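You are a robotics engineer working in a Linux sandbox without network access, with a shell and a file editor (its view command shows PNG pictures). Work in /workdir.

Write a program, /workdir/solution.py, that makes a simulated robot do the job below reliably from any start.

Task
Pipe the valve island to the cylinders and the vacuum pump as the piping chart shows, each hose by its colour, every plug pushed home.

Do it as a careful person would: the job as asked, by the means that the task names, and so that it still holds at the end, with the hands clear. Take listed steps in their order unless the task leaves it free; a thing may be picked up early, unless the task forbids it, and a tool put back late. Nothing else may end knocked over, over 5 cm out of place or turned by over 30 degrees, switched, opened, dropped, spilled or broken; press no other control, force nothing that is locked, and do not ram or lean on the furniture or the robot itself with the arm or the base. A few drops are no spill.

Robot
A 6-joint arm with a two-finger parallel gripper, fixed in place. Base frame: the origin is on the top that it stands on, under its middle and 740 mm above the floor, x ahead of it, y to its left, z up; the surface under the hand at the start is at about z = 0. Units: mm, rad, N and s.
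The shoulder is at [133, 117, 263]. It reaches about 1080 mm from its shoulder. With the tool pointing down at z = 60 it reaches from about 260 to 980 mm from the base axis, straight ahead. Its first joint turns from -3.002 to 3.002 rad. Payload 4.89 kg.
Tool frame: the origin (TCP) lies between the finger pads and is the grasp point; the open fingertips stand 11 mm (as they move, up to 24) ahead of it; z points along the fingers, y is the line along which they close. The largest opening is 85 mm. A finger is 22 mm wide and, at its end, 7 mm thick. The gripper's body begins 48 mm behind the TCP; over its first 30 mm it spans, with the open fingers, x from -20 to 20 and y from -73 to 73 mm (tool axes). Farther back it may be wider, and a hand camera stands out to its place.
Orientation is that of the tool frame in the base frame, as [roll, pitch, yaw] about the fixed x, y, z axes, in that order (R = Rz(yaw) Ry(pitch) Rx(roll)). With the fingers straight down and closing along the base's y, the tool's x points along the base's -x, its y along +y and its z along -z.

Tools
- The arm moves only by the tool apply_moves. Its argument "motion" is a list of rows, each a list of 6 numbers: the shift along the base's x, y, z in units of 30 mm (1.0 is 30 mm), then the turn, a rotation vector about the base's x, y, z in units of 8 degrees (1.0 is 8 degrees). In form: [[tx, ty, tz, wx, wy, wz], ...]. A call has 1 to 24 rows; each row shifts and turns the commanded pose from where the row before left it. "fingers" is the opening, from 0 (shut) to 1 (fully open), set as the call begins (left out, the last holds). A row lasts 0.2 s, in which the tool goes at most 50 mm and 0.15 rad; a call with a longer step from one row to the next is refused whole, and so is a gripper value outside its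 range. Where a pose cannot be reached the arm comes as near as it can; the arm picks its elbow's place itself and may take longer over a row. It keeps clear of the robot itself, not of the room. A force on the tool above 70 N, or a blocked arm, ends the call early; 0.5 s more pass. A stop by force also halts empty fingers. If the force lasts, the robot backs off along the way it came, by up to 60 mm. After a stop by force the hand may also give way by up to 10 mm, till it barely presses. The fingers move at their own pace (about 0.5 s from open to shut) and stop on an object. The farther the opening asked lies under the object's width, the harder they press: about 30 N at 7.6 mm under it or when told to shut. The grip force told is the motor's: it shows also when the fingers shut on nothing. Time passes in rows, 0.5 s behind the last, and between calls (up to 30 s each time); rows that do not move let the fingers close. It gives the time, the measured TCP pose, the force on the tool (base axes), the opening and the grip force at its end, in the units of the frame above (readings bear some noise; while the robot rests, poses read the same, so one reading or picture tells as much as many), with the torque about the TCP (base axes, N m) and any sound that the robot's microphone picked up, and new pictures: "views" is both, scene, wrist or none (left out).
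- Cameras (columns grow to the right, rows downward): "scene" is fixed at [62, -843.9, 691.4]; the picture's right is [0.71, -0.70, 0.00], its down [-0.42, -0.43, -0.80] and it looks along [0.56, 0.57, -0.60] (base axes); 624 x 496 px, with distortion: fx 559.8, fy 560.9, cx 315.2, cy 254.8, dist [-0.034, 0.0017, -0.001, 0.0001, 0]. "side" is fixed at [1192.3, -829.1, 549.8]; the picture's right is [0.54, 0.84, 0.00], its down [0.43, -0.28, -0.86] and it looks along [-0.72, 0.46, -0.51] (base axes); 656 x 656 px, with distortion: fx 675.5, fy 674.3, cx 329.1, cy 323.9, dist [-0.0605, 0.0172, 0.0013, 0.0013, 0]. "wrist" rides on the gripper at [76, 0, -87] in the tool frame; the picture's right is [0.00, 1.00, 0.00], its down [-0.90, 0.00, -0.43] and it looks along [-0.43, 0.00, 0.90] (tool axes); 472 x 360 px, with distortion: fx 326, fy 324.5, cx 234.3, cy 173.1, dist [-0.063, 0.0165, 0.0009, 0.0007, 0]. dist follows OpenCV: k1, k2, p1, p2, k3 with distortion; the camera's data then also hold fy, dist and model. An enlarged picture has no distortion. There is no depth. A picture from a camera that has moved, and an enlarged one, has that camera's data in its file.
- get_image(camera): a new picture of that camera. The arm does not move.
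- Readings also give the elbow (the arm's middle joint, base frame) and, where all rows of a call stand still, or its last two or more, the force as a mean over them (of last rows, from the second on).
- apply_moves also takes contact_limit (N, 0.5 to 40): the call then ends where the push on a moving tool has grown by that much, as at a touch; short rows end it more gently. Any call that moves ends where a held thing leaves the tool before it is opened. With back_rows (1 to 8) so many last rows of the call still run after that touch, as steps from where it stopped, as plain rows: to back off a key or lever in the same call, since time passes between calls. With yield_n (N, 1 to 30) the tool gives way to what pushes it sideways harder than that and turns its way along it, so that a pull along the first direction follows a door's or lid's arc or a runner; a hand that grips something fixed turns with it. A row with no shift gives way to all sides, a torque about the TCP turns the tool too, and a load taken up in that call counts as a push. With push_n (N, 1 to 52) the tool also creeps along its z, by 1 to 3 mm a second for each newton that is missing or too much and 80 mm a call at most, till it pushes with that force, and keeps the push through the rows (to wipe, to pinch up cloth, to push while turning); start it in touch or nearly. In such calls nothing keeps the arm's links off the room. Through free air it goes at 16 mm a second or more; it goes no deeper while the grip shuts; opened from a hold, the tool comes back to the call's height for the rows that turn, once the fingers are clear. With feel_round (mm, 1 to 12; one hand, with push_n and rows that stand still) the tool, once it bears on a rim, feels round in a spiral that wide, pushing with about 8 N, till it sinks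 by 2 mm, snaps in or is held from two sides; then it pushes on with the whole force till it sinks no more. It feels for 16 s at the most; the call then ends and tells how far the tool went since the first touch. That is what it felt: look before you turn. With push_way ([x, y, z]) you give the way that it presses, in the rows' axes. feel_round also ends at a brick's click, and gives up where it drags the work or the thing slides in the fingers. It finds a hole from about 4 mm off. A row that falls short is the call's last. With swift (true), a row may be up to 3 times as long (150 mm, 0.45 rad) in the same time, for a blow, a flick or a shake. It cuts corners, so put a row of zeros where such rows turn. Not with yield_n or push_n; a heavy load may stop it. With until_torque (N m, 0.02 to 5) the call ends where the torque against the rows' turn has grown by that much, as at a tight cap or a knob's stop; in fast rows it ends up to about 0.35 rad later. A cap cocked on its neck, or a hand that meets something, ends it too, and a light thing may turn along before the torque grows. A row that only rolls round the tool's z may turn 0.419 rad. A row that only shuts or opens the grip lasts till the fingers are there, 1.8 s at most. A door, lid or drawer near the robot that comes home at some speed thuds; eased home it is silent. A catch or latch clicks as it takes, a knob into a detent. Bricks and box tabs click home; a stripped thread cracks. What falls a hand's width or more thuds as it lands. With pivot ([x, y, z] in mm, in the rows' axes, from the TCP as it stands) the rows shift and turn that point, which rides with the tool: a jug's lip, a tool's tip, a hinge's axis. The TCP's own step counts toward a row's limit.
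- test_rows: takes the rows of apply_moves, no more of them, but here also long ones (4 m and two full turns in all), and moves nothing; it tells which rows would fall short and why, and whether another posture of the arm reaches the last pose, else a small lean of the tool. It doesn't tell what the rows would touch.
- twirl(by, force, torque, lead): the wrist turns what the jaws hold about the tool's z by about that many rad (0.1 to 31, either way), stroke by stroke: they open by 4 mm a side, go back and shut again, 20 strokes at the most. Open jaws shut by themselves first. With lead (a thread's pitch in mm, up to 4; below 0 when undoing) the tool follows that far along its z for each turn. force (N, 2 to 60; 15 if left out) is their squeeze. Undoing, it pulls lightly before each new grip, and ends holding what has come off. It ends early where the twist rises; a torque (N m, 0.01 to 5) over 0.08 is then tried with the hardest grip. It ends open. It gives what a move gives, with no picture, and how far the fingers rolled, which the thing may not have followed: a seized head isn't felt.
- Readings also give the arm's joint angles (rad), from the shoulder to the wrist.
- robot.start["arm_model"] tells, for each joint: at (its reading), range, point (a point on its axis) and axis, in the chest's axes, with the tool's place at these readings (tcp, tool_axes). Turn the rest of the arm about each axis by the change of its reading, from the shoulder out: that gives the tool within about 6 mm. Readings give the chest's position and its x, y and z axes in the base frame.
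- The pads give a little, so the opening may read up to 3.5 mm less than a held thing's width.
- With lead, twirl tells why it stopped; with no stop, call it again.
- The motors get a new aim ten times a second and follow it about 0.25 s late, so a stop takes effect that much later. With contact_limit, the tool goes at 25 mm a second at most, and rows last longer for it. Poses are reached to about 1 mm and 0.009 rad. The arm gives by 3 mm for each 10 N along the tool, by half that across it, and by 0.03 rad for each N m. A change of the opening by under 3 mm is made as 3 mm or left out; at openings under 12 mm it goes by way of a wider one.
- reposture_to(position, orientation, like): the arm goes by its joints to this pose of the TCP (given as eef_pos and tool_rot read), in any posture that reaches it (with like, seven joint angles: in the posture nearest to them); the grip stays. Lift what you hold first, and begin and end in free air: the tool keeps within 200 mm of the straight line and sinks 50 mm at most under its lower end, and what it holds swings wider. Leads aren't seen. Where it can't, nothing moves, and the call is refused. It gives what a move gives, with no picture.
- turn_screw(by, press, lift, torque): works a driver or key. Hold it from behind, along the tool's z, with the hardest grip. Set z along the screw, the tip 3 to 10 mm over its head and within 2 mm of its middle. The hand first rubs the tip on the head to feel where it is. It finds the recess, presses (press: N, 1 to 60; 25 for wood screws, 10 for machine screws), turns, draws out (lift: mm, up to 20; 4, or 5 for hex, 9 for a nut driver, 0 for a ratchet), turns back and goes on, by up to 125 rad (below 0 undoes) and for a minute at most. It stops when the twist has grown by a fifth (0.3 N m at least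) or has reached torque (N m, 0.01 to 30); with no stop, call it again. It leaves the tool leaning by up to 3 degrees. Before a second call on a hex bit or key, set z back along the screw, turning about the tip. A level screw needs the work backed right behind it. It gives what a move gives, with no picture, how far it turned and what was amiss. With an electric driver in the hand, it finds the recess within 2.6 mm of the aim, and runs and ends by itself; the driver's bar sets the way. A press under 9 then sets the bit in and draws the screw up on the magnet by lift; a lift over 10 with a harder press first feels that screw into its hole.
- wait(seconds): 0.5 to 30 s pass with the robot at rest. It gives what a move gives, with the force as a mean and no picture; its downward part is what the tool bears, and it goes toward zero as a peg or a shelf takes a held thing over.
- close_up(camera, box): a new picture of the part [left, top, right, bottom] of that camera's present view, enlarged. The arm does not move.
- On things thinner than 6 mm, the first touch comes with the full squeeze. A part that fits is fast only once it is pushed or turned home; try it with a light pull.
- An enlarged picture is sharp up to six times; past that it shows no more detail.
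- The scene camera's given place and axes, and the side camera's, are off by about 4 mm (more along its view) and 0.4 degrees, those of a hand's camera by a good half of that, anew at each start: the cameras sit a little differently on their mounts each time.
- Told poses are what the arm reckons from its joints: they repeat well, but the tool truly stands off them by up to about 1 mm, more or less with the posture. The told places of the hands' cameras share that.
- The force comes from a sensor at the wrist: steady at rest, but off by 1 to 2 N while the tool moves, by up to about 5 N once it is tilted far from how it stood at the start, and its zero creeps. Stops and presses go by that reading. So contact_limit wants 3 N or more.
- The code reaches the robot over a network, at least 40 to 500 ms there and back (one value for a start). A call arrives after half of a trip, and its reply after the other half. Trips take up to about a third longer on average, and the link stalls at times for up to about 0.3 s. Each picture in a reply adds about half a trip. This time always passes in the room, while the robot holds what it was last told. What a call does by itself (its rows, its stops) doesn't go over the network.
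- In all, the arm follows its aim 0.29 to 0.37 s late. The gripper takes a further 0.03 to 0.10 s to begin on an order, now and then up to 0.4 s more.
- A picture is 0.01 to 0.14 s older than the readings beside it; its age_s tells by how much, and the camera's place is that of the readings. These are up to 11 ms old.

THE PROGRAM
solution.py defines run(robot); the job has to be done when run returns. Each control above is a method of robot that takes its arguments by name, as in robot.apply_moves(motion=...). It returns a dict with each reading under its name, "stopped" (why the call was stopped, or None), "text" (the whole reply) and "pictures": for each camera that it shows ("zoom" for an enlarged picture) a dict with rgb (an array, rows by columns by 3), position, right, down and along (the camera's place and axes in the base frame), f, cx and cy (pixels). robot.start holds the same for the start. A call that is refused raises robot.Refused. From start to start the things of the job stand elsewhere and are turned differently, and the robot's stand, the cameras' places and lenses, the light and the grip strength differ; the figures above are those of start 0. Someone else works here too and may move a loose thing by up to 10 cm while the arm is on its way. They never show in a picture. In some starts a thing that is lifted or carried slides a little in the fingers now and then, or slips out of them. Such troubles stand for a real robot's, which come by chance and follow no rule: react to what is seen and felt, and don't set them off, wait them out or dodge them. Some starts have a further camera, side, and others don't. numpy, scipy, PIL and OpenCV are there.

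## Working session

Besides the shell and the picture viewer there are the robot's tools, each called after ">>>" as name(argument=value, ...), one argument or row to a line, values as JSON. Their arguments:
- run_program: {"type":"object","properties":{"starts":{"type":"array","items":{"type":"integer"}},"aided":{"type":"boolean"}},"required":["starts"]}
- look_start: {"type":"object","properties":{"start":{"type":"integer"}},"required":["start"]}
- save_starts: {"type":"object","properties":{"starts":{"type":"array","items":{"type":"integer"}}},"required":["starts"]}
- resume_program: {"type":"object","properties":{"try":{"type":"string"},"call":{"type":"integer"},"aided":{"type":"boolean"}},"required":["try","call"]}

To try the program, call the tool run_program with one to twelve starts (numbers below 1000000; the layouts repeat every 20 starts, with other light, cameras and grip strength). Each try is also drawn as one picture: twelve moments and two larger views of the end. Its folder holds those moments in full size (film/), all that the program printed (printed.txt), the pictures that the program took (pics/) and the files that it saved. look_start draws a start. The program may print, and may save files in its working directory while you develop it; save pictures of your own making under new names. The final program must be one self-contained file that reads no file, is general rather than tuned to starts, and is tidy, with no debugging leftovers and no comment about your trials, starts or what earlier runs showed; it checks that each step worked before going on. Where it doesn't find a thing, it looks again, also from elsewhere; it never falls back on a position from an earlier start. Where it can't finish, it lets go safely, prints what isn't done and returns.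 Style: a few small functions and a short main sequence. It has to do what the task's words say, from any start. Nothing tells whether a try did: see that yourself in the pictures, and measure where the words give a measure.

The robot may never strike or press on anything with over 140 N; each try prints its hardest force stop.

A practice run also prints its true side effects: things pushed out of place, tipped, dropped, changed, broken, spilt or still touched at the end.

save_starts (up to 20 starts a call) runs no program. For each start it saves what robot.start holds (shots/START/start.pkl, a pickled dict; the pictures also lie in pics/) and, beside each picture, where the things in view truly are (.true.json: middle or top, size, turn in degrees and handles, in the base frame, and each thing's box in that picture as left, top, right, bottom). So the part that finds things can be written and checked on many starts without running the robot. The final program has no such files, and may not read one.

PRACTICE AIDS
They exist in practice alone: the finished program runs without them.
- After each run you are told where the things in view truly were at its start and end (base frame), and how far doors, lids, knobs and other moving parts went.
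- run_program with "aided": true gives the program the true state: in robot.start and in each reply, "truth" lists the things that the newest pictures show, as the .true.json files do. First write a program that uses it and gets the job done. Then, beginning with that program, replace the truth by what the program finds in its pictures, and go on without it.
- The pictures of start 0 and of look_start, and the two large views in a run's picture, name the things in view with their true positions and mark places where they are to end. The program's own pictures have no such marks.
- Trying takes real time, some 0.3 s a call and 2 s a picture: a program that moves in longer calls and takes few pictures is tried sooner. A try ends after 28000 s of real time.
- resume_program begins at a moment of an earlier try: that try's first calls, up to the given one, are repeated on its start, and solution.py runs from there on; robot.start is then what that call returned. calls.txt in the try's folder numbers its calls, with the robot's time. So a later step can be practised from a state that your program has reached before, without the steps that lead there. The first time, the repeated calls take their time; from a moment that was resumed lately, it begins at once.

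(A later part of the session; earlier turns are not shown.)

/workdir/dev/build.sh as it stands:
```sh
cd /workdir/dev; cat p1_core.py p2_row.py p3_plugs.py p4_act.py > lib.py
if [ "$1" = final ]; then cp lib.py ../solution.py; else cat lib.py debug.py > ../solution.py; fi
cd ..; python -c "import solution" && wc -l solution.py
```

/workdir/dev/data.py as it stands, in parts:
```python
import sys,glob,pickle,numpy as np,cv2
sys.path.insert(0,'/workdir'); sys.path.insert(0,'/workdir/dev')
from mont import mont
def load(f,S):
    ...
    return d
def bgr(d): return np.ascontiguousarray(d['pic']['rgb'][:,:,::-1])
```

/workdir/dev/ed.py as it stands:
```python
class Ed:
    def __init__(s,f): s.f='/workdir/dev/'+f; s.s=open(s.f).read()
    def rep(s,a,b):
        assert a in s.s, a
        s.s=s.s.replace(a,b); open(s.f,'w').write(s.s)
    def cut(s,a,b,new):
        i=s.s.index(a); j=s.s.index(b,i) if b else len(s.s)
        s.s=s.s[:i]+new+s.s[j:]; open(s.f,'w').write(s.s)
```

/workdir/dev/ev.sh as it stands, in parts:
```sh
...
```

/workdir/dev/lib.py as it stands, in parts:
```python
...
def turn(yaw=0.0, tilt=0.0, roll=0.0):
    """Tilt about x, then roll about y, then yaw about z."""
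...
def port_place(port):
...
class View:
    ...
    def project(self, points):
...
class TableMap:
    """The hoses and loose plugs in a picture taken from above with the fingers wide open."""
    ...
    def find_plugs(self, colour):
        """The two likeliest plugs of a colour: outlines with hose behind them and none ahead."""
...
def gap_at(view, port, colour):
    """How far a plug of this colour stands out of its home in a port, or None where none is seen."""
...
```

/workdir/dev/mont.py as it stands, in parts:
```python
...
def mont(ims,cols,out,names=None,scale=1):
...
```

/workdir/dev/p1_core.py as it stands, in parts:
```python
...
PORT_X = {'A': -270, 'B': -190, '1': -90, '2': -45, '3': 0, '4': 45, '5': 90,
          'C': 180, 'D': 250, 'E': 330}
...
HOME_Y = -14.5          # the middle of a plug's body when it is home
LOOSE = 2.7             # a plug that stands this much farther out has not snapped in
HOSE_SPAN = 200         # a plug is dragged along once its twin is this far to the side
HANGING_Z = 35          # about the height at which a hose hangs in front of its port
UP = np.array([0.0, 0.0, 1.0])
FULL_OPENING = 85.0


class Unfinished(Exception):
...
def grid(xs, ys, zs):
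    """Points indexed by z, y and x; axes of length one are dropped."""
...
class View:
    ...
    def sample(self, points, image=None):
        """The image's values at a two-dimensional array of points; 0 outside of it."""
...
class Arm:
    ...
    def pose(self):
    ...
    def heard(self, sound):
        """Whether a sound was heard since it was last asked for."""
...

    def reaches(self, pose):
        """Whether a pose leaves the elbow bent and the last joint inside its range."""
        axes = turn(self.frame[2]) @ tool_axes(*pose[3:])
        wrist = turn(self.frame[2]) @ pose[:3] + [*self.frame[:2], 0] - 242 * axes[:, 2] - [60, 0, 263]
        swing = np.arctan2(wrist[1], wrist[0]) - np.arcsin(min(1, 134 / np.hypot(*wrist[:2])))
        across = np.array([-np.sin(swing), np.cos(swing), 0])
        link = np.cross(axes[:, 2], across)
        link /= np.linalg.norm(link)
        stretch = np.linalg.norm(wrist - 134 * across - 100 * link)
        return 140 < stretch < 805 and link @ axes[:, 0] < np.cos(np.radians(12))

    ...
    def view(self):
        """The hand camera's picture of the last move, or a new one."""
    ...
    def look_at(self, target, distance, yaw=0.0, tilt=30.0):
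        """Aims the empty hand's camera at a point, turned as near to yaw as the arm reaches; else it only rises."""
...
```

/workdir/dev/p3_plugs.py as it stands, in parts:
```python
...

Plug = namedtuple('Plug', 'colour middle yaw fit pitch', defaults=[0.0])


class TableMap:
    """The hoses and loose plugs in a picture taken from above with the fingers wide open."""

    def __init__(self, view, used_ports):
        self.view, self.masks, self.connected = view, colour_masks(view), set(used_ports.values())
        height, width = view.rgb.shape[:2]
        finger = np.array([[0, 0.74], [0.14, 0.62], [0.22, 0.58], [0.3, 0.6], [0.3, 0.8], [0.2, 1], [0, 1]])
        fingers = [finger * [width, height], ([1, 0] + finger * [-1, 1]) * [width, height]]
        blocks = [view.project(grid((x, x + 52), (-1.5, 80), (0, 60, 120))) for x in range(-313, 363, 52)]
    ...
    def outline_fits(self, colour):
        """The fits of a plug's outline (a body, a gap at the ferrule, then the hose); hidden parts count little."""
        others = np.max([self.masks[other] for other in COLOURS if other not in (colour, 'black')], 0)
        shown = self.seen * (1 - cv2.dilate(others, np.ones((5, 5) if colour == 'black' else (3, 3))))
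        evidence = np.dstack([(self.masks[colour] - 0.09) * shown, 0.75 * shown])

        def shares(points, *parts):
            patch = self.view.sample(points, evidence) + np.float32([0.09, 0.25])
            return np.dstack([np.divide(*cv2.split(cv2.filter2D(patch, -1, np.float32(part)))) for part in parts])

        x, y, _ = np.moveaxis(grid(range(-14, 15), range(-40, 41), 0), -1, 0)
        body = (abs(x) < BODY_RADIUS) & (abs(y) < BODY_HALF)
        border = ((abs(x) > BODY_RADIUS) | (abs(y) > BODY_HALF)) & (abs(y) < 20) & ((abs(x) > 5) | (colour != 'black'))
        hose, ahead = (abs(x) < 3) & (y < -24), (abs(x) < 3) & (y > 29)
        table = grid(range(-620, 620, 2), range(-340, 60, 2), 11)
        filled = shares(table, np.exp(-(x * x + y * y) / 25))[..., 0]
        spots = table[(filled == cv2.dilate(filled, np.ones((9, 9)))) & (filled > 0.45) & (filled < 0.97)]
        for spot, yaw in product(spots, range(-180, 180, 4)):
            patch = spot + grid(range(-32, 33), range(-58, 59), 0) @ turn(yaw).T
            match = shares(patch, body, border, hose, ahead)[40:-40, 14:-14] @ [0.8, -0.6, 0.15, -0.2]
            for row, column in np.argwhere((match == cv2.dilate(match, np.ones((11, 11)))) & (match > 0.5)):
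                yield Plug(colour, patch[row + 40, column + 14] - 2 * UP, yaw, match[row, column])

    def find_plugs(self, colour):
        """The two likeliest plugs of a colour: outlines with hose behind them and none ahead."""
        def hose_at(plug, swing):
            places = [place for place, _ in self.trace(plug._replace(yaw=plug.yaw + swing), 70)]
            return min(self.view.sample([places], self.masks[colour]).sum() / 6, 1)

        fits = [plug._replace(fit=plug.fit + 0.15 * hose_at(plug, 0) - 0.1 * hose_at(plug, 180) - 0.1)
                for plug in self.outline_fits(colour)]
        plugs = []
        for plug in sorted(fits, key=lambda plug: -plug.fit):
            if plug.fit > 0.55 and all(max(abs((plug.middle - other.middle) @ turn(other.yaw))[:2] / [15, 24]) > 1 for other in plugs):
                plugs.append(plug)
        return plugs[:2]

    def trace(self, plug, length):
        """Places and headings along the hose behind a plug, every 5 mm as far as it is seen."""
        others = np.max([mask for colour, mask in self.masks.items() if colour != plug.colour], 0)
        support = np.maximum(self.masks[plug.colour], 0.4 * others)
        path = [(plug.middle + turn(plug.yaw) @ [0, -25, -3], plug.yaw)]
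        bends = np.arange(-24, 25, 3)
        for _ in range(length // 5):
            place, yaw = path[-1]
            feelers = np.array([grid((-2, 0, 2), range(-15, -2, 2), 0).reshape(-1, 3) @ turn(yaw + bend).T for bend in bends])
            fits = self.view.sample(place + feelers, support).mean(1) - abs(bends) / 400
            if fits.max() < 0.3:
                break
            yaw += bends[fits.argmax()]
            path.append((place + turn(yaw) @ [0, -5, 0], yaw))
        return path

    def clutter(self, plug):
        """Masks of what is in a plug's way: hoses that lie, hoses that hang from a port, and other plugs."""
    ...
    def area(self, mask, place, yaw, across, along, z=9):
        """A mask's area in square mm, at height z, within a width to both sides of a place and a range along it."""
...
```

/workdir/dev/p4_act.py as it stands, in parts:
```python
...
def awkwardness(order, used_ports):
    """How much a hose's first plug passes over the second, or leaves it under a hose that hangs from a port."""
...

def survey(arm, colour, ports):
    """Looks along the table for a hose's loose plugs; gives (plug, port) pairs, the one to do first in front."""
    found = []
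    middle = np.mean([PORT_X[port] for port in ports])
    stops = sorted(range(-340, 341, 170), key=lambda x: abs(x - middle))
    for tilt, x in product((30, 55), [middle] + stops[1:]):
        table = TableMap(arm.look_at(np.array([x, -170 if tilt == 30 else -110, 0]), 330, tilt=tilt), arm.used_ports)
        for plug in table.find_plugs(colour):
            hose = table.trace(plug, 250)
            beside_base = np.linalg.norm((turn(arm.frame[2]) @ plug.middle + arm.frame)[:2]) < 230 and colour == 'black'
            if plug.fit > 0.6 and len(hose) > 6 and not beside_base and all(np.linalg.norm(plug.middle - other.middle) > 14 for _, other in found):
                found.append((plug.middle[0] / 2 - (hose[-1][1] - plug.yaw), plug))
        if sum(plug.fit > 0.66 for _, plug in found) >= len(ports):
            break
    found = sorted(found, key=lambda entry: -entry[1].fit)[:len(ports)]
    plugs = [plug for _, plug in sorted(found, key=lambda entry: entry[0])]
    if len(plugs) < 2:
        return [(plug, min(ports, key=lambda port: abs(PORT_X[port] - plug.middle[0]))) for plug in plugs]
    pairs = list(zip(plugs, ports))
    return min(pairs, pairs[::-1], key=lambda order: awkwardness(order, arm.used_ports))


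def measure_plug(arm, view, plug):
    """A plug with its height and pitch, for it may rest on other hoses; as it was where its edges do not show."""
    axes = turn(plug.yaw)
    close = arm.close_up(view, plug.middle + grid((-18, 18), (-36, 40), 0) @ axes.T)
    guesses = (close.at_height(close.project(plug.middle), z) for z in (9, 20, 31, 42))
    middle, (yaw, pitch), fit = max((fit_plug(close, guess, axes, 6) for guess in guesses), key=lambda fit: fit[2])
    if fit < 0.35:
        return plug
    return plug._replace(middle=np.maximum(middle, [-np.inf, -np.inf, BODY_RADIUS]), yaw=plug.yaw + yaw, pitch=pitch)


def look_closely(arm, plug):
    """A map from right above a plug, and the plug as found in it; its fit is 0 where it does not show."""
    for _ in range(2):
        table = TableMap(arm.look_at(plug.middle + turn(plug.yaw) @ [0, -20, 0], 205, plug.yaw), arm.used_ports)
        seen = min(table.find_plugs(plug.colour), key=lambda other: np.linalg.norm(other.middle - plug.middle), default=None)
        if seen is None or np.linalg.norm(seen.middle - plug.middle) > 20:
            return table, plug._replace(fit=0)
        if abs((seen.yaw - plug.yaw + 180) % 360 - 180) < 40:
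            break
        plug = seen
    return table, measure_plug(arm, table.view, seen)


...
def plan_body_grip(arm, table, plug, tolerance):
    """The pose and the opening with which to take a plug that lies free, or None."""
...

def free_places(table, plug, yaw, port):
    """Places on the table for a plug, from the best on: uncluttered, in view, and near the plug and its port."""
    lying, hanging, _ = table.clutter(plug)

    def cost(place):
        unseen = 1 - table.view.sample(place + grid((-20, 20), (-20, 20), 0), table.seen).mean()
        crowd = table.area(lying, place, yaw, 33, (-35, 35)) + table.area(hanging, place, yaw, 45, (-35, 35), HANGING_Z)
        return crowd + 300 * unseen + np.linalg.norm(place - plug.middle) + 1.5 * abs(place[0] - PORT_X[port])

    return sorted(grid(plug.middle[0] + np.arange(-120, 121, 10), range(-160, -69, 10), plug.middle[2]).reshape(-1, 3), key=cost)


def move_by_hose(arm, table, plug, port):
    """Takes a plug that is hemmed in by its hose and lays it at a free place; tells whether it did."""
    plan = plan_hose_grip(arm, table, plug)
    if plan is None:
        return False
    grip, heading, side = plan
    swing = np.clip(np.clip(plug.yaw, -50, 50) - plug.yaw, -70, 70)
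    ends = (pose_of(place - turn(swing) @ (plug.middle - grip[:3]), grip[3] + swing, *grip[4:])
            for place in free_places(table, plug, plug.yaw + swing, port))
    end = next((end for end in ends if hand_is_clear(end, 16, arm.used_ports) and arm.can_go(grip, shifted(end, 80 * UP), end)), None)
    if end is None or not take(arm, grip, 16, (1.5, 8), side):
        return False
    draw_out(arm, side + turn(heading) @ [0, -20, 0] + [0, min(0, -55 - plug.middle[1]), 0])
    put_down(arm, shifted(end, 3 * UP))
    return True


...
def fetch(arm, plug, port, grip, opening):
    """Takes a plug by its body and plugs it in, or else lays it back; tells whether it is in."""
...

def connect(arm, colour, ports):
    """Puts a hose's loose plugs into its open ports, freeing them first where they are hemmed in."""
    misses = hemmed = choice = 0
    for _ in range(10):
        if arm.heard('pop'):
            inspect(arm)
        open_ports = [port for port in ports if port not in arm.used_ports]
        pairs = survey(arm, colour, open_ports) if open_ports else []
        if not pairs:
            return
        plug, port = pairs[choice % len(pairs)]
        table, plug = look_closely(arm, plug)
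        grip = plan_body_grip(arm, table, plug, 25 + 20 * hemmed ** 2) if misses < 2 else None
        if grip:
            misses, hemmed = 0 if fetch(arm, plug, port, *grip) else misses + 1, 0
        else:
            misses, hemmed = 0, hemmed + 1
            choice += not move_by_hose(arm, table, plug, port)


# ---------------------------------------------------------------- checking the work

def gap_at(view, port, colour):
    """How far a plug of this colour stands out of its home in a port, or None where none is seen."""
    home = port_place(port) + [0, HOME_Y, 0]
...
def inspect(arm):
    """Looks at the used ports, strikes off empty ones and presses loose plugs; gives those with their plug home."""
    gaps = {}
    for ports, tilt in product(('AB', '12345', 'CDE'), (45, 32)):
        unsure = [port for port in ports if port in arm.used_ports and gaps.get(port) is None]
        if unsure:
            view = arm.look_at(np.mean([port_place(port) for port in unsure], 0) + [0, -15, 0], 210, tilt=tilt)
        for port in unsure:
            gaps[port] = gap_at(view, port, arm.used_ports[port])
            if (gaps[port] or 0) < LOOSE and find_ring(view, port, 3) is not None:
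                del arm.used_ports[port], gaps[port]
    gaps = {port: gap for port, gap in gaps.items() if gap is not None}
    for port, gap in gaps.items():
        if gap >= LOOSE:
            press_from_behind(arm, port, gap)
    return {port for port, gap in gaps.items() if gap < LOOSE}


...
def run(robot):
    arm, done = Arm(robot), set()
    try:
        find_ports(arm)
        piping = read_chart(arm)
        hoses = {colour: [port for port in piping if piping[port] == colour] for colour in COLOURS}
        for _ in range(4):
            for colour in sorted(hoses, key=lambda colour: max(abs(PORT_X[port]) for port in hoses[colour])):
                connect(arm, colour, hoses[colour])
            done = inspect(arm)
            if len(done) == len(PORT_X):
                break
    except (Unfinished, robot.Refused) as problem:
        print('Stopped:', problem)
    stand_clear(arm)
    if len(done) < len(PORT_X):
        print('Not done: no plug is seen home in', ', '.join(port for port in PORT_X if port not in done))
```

View /workdir/tmp/m.png

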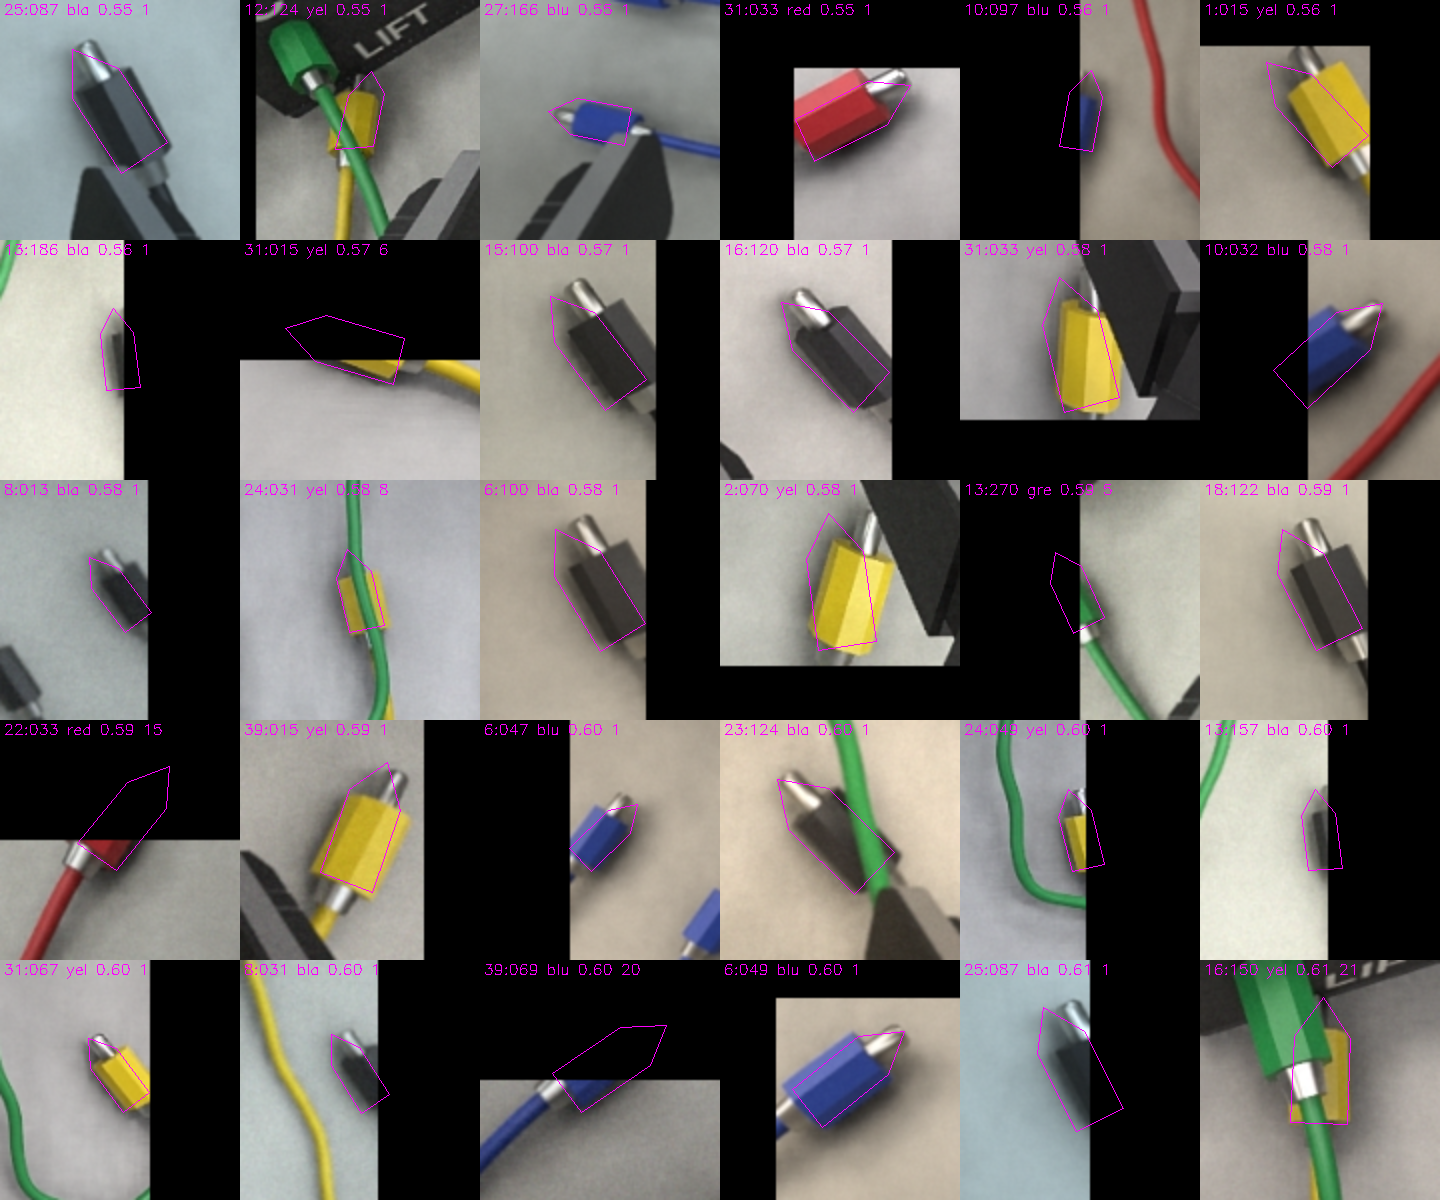

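```bash
cd /workdir/dev && cat > v_mask.py <<'EOF'
# v_mask.py colour run:call ...
from data import *
import lib as S
col=sys.argv[1]; ims=[];names=[]
for a in sys.argv[2:]:
    r,n=a.split(':'); f=glob.glob('/workdir/runs/%s/v%03d_wrist.pkl'%(r,int(n)))[-1]; d=load(f,S); m=S.TableMap(d['view'],d['used']); im=bgr(d)
    P=m.find_plugs(col); print(a,[(p.middle.round().tolist(),p.yaw,round(p.fit,2)) for p in P])
    for p in P: cv2.polylines(im,[np.int32(d['view'].project(p.middle+np.array([[-9,-14,0],[9,-14,0],[9,14,0],[0,27,0],[-9,14,0]])@S.turn(p.yaw).T))],True,(255,0,255))
    ims+=[im,np.uint8(np.dstack([m.masks[col],m.masks[col],np.maximum(m.masks[col],.4*(1-m.seen))])*255)]; names+=[a,'']
mont(ims,4,'/workdir/tmp/m.png',names,.8)
EOF
python v_mask.py black 008_start0:175 010_start27:182 010_start23:194 009_start14:117
```

```text
008_start0:175 []
010_start27:182 [([294.0, -74.0, 9.0], -4, np.float64(0.8)), ([364.0, -98.0, 9.0], 8, np.float64(0.74))]
010_start23:194 [([153.0, -143.0, 9.0], -4, np.float64(0.65)), ([225.0, -122.0, 9.0], 8, np.float64(0.59))]
009_start14:117 [([313.0, -60.0, 9.0], -44, np.float64(0.77)), ([296.0, -80.0, 9.0], -12, np.float64(0.74))]
```

View /workdir/tmp/m.png

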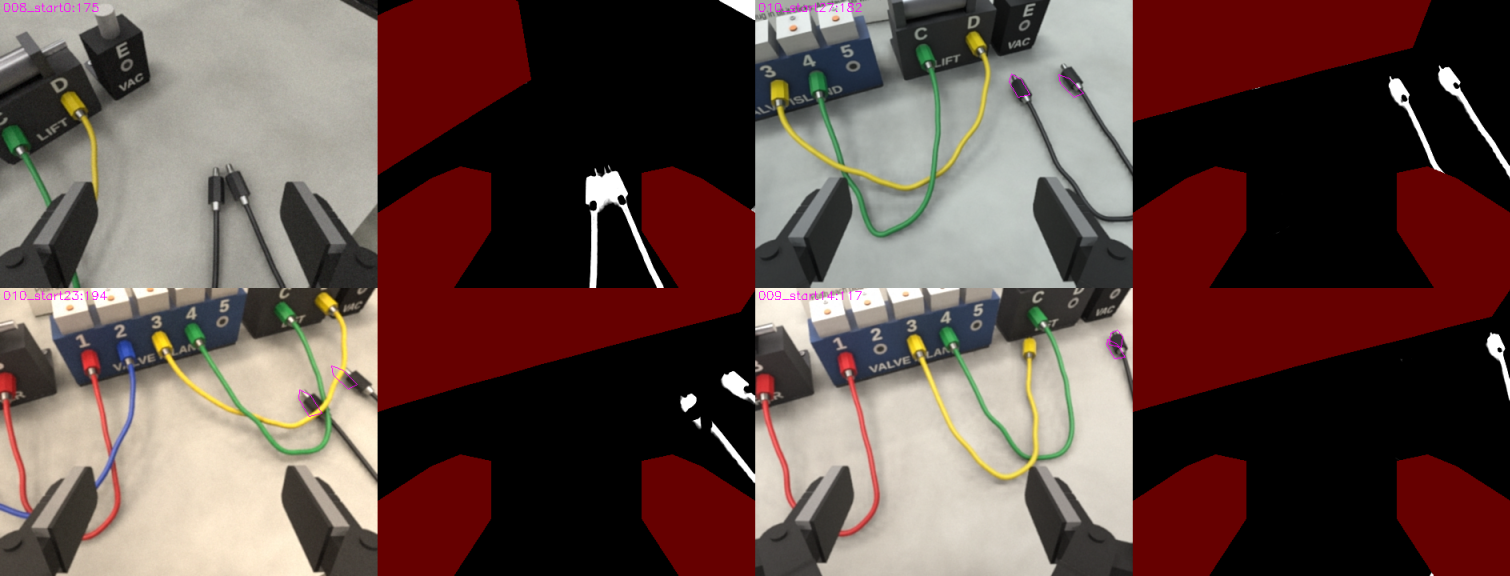

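```bash
cd /workdir/dev && cat > /tmp/e.py <<'EOF'
import sys; sys.path.insert(0,'/workdir/dev')
from ed import Ed
e=Ed('p3_plugs.py')
e.rep('(filled < 0.97)','(filled < 0.999)')
e.cut('        fits = [plug._replace(fit=plug.fit + 0.15','    def trace(','''        fits = [plug._replace(fit=plug.fit + 0.15 * hose_at(plug, 0) - 0.1 * hose_at(plug, 180) - 0.1)
                for plug in self.outline_fits(colour)]
        return distinct(plug for plug in fits if plug.fit > 0.57)

''')
e.rep('"""The two likeliest plugs of a colour:','"""The likely plugs of a colour:')
e.rep('''class TableMap:''','''def distinct(fits):
    """Plugs from the best fit on, without those that overlap a better one."""
    plugs = []
    for plug in sorted(fits, key=lambda plug: -plug.fit):
        if all(max(abs((plug.middle - other.middle) @ turn(other.yaw))[:2] / [15, 27]) > 1 for other in plugs):
            plugs.append(plug)
    return plugs


class TableMap:''')
e=Ed('p4_act.py')
e.cut('def survey(arm','def measure_plug','''def survey(arm, colour, ports, failures):
    """Looks along the table for a hose's loose plugs; gives (plug, port) pairs, the one to do first in front."""
    def failures_at(plug):
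        return sum(np.linalg.norm(plug.middle - place) < 15 for place in failures)

    found, middle = [], np.mean([PORT_X[port] for port in ports])
    stops = sorted(range(-340, 341, 170), key=lambda x: abs(x - middle))
    for tilt, x in product((30, 55), [middle] + stops[1:]):
        table = TableMap(arm.look_at(np.array([x, -170 if tilt == 30 else -110, 0]), 330, tilt=tilt), arm.used_ports)
        for plug in table.find_plugs(colour):
            if colour != 'black' or np.linalg.norm(arm.in_base(plug.middle)) > BASE_RADIUS:
                bend = table.trace(plug, 250)[-1][1] - plug.yaw
                found.append(plug._replace(fit=plug.fit - 0.03 * failures_at(plug), bend=bend))
        if sum(plug.fit > 0.76 for plug in distinct(found)) >= len(ports):
            break
    plugs = sorted(distinct(found)[:len(ports)], key=lambda plug: plug.middle[0] / 2 - plug.bend)
    if len(plugs) < 2:
        return [(plug, min(ports, key=lambda port: abs(PORT_X[port] - plug.middle[0]))) for plug in plugs]
    pairs = list(zip(plugs, ports))
    return min(pairs, pairs[::-1], key=lambda order: (failures_at(order[0][0]), awkwardness(order, arm.used_ports)))


''')
e.rep('''        seen = min(table.find_plugs(plug.colour), key=lambda other: np.linalg.norm(other.middle - plug.middle), default=None)
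        if seen is None or np.linalg.norm(seen.middle - plug.middle) > 20:
''','''        seen = max(table.find_plugs(plug.colour), default=None,
                   key=lambda other: other.fit - np.linalg.norm(other.middle - plug.middle) / 70)
        if seen is None or np.linalg.norm(seen.middle - plug.middle) > 35:
''')
e.cut('def free_places(','def move_by_hose','''def free_places(table, plug, yaw, near_x):
    """Places on the table for a plug, from the best on: uncluttered, in view, and near the plug and near_x."""
    lying, hanging, _ = table.clutter(plug)

    def cost(place):
        unseen = 1 - table.view.sample(place + grid((-20, 20), (-20, 20), 0), table.seen).mean()
        crowd = sum(table.area(lying, place, yaw, across, along) + table.area(hanging, place, yaw, across + 12, along, HANGING_Z)
                    for across, along in ((33, (-35, 35)), (12, (-70, -35))))
        return crowd + 300 * unseen + np.linalg.norm(place - plug.middle) + 1.5 * abs(place[0] - near_x)

    return sorted(grid(plug.middle[0] + np.arange(-120, 121, 10), range(-160, -69, 10), plug.middle[2]).reshape(-1, 3), key=cost)


''')
e.rep('''    grip, heading, side = plan
''','''    grip, heading, side = plan
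    near_x = np.mean([PORT_X[port]] + [PORT_X[used] for used, colour in arm.used_ports.items() if colour == plug.colour])
''')
e.rep('plug.yaw + swing, port))','plug.yaw + swing, near_x))')
e.cut('def connect(arm','# ---------------------------------------------------------------- checking','''def connect(arm, colour, ports):
    """Puts a hose's loose plugs into its open ports, freeing them first where they are hemmed in."""
    misses, hemmed, failures = 0, 0, []
    for _ in range(10):
        if arm.heard('pop'):
            inspect(arm)
        open_ports = [port for port in ports if port not in arm.used_ports]
        pairs = survey(arm, colour, open_ports, failures) if open_ports else []
        if not pairs:
            return
        plug, port = pairs[0]
        table, plug = look_closely(arm, plug)
        grip = plan_body_grip(arm, table, plug, 25 + 20 * hemmed ** 2) if misses < 2 else None
        if grip:
            worked = fetch(arm, plug, port, *grip)
            misses, hemmed = 0 if worked else misses + 1, 0
        else:
            worked = move_by_hose(arm, table, plug, port)
            misses, hemmed = 0, hemmed + 1
        if not worked:
            failures.append(plug.middle)


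''')
e=Ed('p3_plugs.py')
e.rep("Plug = namedtuple('Plug', 'colour middle yaw fit pitch', defaults=[0.0])","# fit tells how well a plug shows in a picture; bend is how far its hose turns behind it.\nPlug = namedtuple('Plug', 'colour middle yaw fit pitch bend', defaults=[0.0, 0.0])")
e=Ed('p1_core.py')
e.rep('''    def reaches(self, pose):''','''    def in_base(self, point):
        return turn(self.frame[2]) @ point + [*self.frame[:2], 0]

    def reaches(self, pose):''')
e.rep("wrist = turn(self.frame[2]) @ pose[:3] + [*self.frame[:2], 0] - 242","wrist = self.in_base(pose[:3]) - 242")
e.rep("FULL_OPENING = 85.0\n","FULL_OPENING = 85.0\nBASE_RADIUS = 230       # what looks black this near the arm's axis is its own foot\n")
EOF
python /tmp/e.py && sh build.sh && python v_mask.py black 008_start0:175 008_start0:177 010_start23:216 010_start23:228; sed -i 's/unseen=c(r.^look_closely.\* 0 0.00\\)\\)\$.)/unseen=c(r"^look_closely.* 0 0.00 \\S+\\)\\)$")/' sum.py; grep -o 'unseen=[^,]*' sum.py; sh ev.sh 010_start27 | tail -42
```

```text
935 solution.py
008_start0:175 [([338.0, -192.0, 9.0], -24, np.float64(0.75)), ([317.0, -181.0, 9.0], -44, np.float64(0.73))]
008_start0:177 []
010_start23:216 [([159.0, -140.0, 9.0], 60, np.float64(0.77))]
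010_start23:228 [([158.0, -137.0, 9.0], 56, np.float64(0.76))]
unseen=c(r"^look_closely.* 0 0.00 \S+\)\)$")
#116 plug_in (yellow D ) -> True
#120 look ((yellow [ 81 -142 9] 59.20 0.97 0.73))
#120    grip None
#120    hosegrip ([ 124 -168 25 59 10 0 ] 59.20 [0 0 0])
#131 put_down ([ 39 -182 28 50 10 0 ]) -> None
#131    hosemove True
#135 look ((yellow [ 25 -109 18] 56.42 0.95 -10.30))
#135    grip None
#135    hosegrip ([ 92 -153 25 56 10 0 ] 56.42 [0 0 0])
#146 put_down ([ 57 -171 28 50 10 0 ]) -> None
#146    hosemove True
#150 look ((yellow [ 2 -132 9] 64.77 0.98 -7.46))
#150    grip ([ 12 -137 26 64 30 0 ] 29)
#164 plug_in (yellow 3 ) -> True
#164 == (blue (A 2))
#186 look ((blue [-285 -144] 79.94 0.98 -2.13))
#186    grip ([-274 -146 26 79 30 0 ] 29)
#200 plug_in (blue A ) -> True
#210 look ((blue [-420 -172] 69.26 0.98 1.13))
#210    grip ([-409 -176 26 69 30 0 ] 29)
#224 plug_in (blue 2 ) -> True
#224 == (black (5 E))
#228 look ((black [294 -78] -2.86 0.95 1.97))
#228    grip ([294 -89 26 -2 30 0 ] 29)
#242 plug_in (black 5 ) -> True
#246 look ((black [ 282 -112 9] -53.94 0.96 2.23))
#246    grip ([ 273 -119 26 -53 30 0 ] 29)
#260 plug_in (black E ) -> True
#262 gap_at (B red) -> -2.01
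#264 gap_at (4 green) -> 3.85
#266 gap_at (C green) -> 3.56
#273 press_from_behind (4 3.85) -> None
#280 press_from_behind (C 3.56) -> None
#280 inspect (.) -> {'1', 'E', 'A', '2', '5', '3', 'D', 'B'}
#280 == (green (4 C))
#280 == (red (B 1))
#280 == (yellow (3 D))
#280 == (blue (A 2))
#280 == (black (5 E))
#282 gap_at (B red) -> -2.36
#286 inspect (.) -> {'1', 'E', 'A', '4', '2', '5', '3', 'C', 'D', 'B'}
#287 cpu 54.279342892
```

```bash
cd /workdir/dev && python - <<'EOF'
from data import *
import lib as S
np.set_printoptions(precision=1,suppress=True)
for n in (49,120,150,166,264,266,284,286):
    for f in glob.glob('/workdir/runs/010_start27/v%03d_wrist.pkl'%n):
        d=load(f,S); print(n,[(c,y,t) for k,c,y,t in d['plugs'] if k=='green'])
EOF
sed -n '/#264 /,/#280 /p' ../runs/010_start27/log.txt | cut -c1-160 | grep -v gap_at | head -30; python v_mask.py black 008_start0:177 008_start0:179 010_start27:264 010_start27:266
```

```text
49 [(array([ 45.2, -12.9,  50. ]), 0.0, 89), (array([180.2, -13.4,  50. ]), 0.0, 90)]
120 [(array([ 45.4, -12.9,  50. ]), 0.0, 90), (array([180.3, -13.4,  50. ]), 0.0, 90)]
150 [(array([ 45.3, -14.9,  49. ]), 0.0, 93), (array([179.3, -15.4,  50. ]), -1.0, 90)]
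166 [(array([ 45.3, -14.9,  49. ]), 0.0, 92), (array([179.3, -15.4,  50. ]), -1.0, 90)]
264 [(array([ 45.1, -14.9,  49. ]), 0.0, 92), (array([179.1, -15.4,  50. ]), -1.0, 90)]
266 [(array([ 45.1, -14.9,  49. ]), 0.0, 92), (array([179.1, -15.4,  50. ]), -1.0, 90)]
284 [(array([ 45.1, -12.9,  50. ]), 0.0, 90), (array([180.1, -13.4,  50. ]), -1.0, 90)]
286 [(array([ 45.1, -12.9,  50. ]), 0.0, 90), (array([180.1, -13.4,  50. ]), -1.0, 90)]
  #264 inspect/look_at 539.9 [ -1.2 -77.5 132.1   0.1  44.9  -0.1] F [-1.0, 0.4, -1.7] w 84.8   
fit_plug (. [-90.  -14.5  50. ]) -> ([-90.3 -14.5  50. ] [-0.1  0.4] 0.31)
fit_plug (. [-45.  -14.5  50. ]) -> ([-46.7 -13.6  50. ] [1.4 4.2] 0.36)
fit_plug (. [  0.  -14.5  50. ]) -> ([  0.3 -14.2  50.2] [-0.4  0.5] 0.44)
fit_plug (. [ 45.  -14.5  50. ]) -> ([ 45.3 -18.3  50. ] [-2.2 -3.9] 0.38)
fit_plug (. [ 90.  -14.5  50. ]) -> ([ 90.  -14.6  50. ] [0.5 0.3] 0.29)
  #266 inspect/look_at 545.4 [252.1 -76.9 132.3  -0.2  45.1   0.3] F [-0.9, 0.5, -2.0] w 84.8   
fit_plug (. [180.  -14.5  50. ]) -> ([178.1 -18.1  50. ] [ 1.  -0.9] 0.41)
fit_plug (. [250.  -14.5  50. ]) -> ([249.2 -14.8  50.1] [0. 2.] 0.54)
fit_plug (. [330.  -14.5  50. ]) -> ([330.  -15.1  50.2] [0.2 1.9] 0.31)
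  #268 inspect/press_from_behind 550.3 [ 44.9 -51.6 111.9   0.1   9.8  -0.1] F [-0.2, -0.5, -0.7] w 27.6   
  #269 inspect/press_from_behind 553.0 [ 45.  -51.6  66.8   0.1   9.8  -0.1] F [-0.7, 0.1, -0.4] w 27.6   
  #270 inspect/press_from_behind 554.3 [ 45.  -51.6  66.8   0.1  10.2  -0.1] F [-0.8, 0.1, -0.1] w 13.5   
  #271 inspect/press_from_behind 557.3 [ 45.2 -42.7  68.7  -0.    7.8  -0. ] F [-1.2, -2.7, -1.4] w 14.0 stopped in row 12: the force on the tool  
  #272 inspect/press_from_behind 558.5 [ 45.3 -45.2  68.6  -0.    8.5   0. ] F [-0.6, 0.2, -0.5] w 28.1   
  #273 inspect/press_from_behind 560.1 [ 45.  -51.2 111.8  -0.    9.8   0.1] F [-0.5, -0.1, -1.1] w 28.1   
press_from_behind (. 4 3.85) -> None
  #275 inspect/press_from_behind 562.5 [179.6 -51.8 112.   -0.1   9.9  -0.2] F [-0.9, -0.1, -0.9] w 28.1   
  #276 inspect/press_from_behind 565.2 [179.3 -51.3  67.4  -0.   10.4  -0.1] F [-0.3, -0.1, -0.1] w 28.1   
  #277 inspect/press_from_behind 566.5 [179.3 -51.3  67.4  -0.   10.4  -0.1] F [-0.4, 0.1, -0.3] w 14.0   
  #278 inspect/press_from_behind 569.5 [180.8 -43.7  68.1  -0.2   9.1  -0.3] F [-0.7, -2.5, -2.1] w 14.3 stopped in row 12: the force on the tool  
  #279 inspect/press_from_behind 570.7 [180.1 -46.2  66.7  -0.1  10.3   0.3] F [-0.5, -0.1, -0.2] w 28.1   
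  #280 inspect/press_from_behind 572.5 [180.3 -51.  112.9   0.2   9.7  -0.3] F [-0.3, -0.5, -0.6] w 28.1   
008_start0:177 []
008_start0:179 [([338.0, -192.0, 9.0], -24, np.float64(0.69)), ([317.0, -181.0, 9.0], -40, np.float64(0.66))]
010_start27:264 []
010_start27:266 []
```

View /workdir/tmp/m.png

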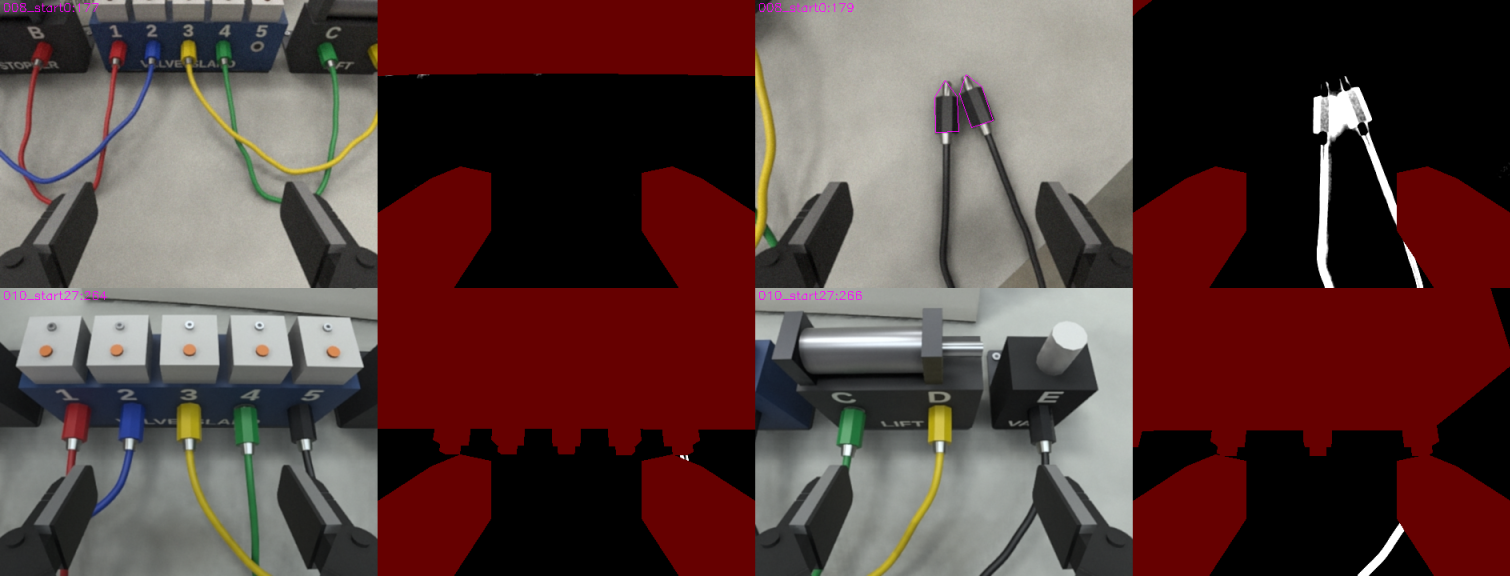

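```bash
cd /workdir/dev && cat > t_insp.py <<'EOF'
from data import *
import lib as S
np.set_printoptions(precision=1,suppress=True,linewidth=200)
orig=S.plug_edges
def nostem(eyes,rolls,lim):
    p,n=orig(eyes,rolls); k=p[0,:,1]<lim
    return p[:,k],n[:,k]
E={}
for f in sorted(glob.glob('/workdir/runs/0*/v*wrist.pkl')):
    if int(f.split('/')[-2][:3])<8: continue
    d=pickle.load(open(f,'rb'))
    if d['who'][0]!='inspect' or not d['truth']: continue
    d=load(f,S); face=np.median([c[1] for k,c,_,_ in d['plugs'] if c[2]>45])
    for port,col in d['used'].items():
        if abs(S.PORT_X[port]-d['p'][0])>100: continue
        t=[c for k,c,_,_ in d['plugs'] if k==col and np.linalg.norm(c-S.port_place(port))<25]
        if not t or abs(t[0][1]-face)>.8 or face<-14.3: continue
        row=[]
        for lim in (99,14.5,13.5):
            S.plug_edges=lambda e,r:nostem(e,r,lim); g=S.gap_at(d['view'],port,col); row.append(np.nan if g is None else g)
        E.setdefault(port,[]).append(row)
for p in S.PORT_X: a=np.array(E[p]); print(p,len(a),np.nanmean(a,0),np.nanstd(a,0),np.nanmin(a,0),np.nanmax(a,0),np.isnan(a).sum(0))
EOF
python t_insp.py
```

```text
A 18 [ 0.1 -0.6 -0.4] [0.5 0.5 0.4] [-0.7 -1.4 -1. ] [0.9 0.2 0.4] [0 0 0]
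B 26 [-1.2 -0.7 -0.2] [0.6 0.6 0.6] [-2.4 -1.7 -1. ] [-0.2  0.3  0.9] [0 0 0]
1 32 [-0.5 -0.7 -0.3] [0.3 0.2 0.2] [-1.4 -1.5 -0.8] [-0.  -0.3  0.3] [0 0 0]
2 31 [-0.9 -0.6 -0.2] [0.3 0.2 0.2] [-1.4 -1.  -0.7] [ 0.1 -0.2  0.2] [0 0 0]
3 31 [-0.5 -0.8 -0.5] [0.3 0.2 0.3] [-1.  -1.1 -1.3] [ 0.1 -0.2  0.1] [0 0 0]
4 30 [ 0.1 -0.7 -0.3] [0.2 0.2 0.3] [-0.4 -1.1 -1. ] [ 0.5 -0.4  0.2] [0 0 0]
5 27 [-0.2 -0.2  0.1] [0.2 0.2 0.3] [-0.6 -0.6 -0.5] [0.3 0.5 0.6] [0 0 0]
C 26 [-0.1 -0.3  0.3] [0.7 0.5 0.7] [-1.6 -1.4 -1.1] [1.8 0.7 1.6] [0 0 0]
D 17 [-0.5 -0.5 -0.4] [0.6 0.5 0.6] [-1.6 -1.3 -1.3] [0.8 0.3 1. ] [0 0 0]
E 17 [ 0.1 -0.2 -0.1] [0.3 0.4 0.5] [-0.4 -0.9 -1. ] [0.7 0.3 0.5] [0 0 0]
```

```bash
cd /workdir/dev && cat > /tmp/e.py <<'EOF'
import sys; sys.path.insert(0,'/workdir/dev')
from ed import Ed
e=Ed('p4_act.py')
e.rep("        if gap >= LOOSE:\n            press_from_behind","        if gap > DOUBTFUL:\n            press_from_behind")
e.rep("            if len(done) == len(PORT_X):\n","            if len(done) == len(PORT_X) and not arm.heard('pop'):\n")
e=Ed('p1_core.py')
e.rep("LOOSE = 2.7             # a plug that stands this much farther out has not snapped in\n","DOUBTFUL = 0.9          # a plug that seems this much farther out is pressed once more\nLOOSE = 2.7             # and one this much farther out is surely not home\n")
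EOF
python /tmp/e.py && sh build.sh
```

```text
936 solution.py
```

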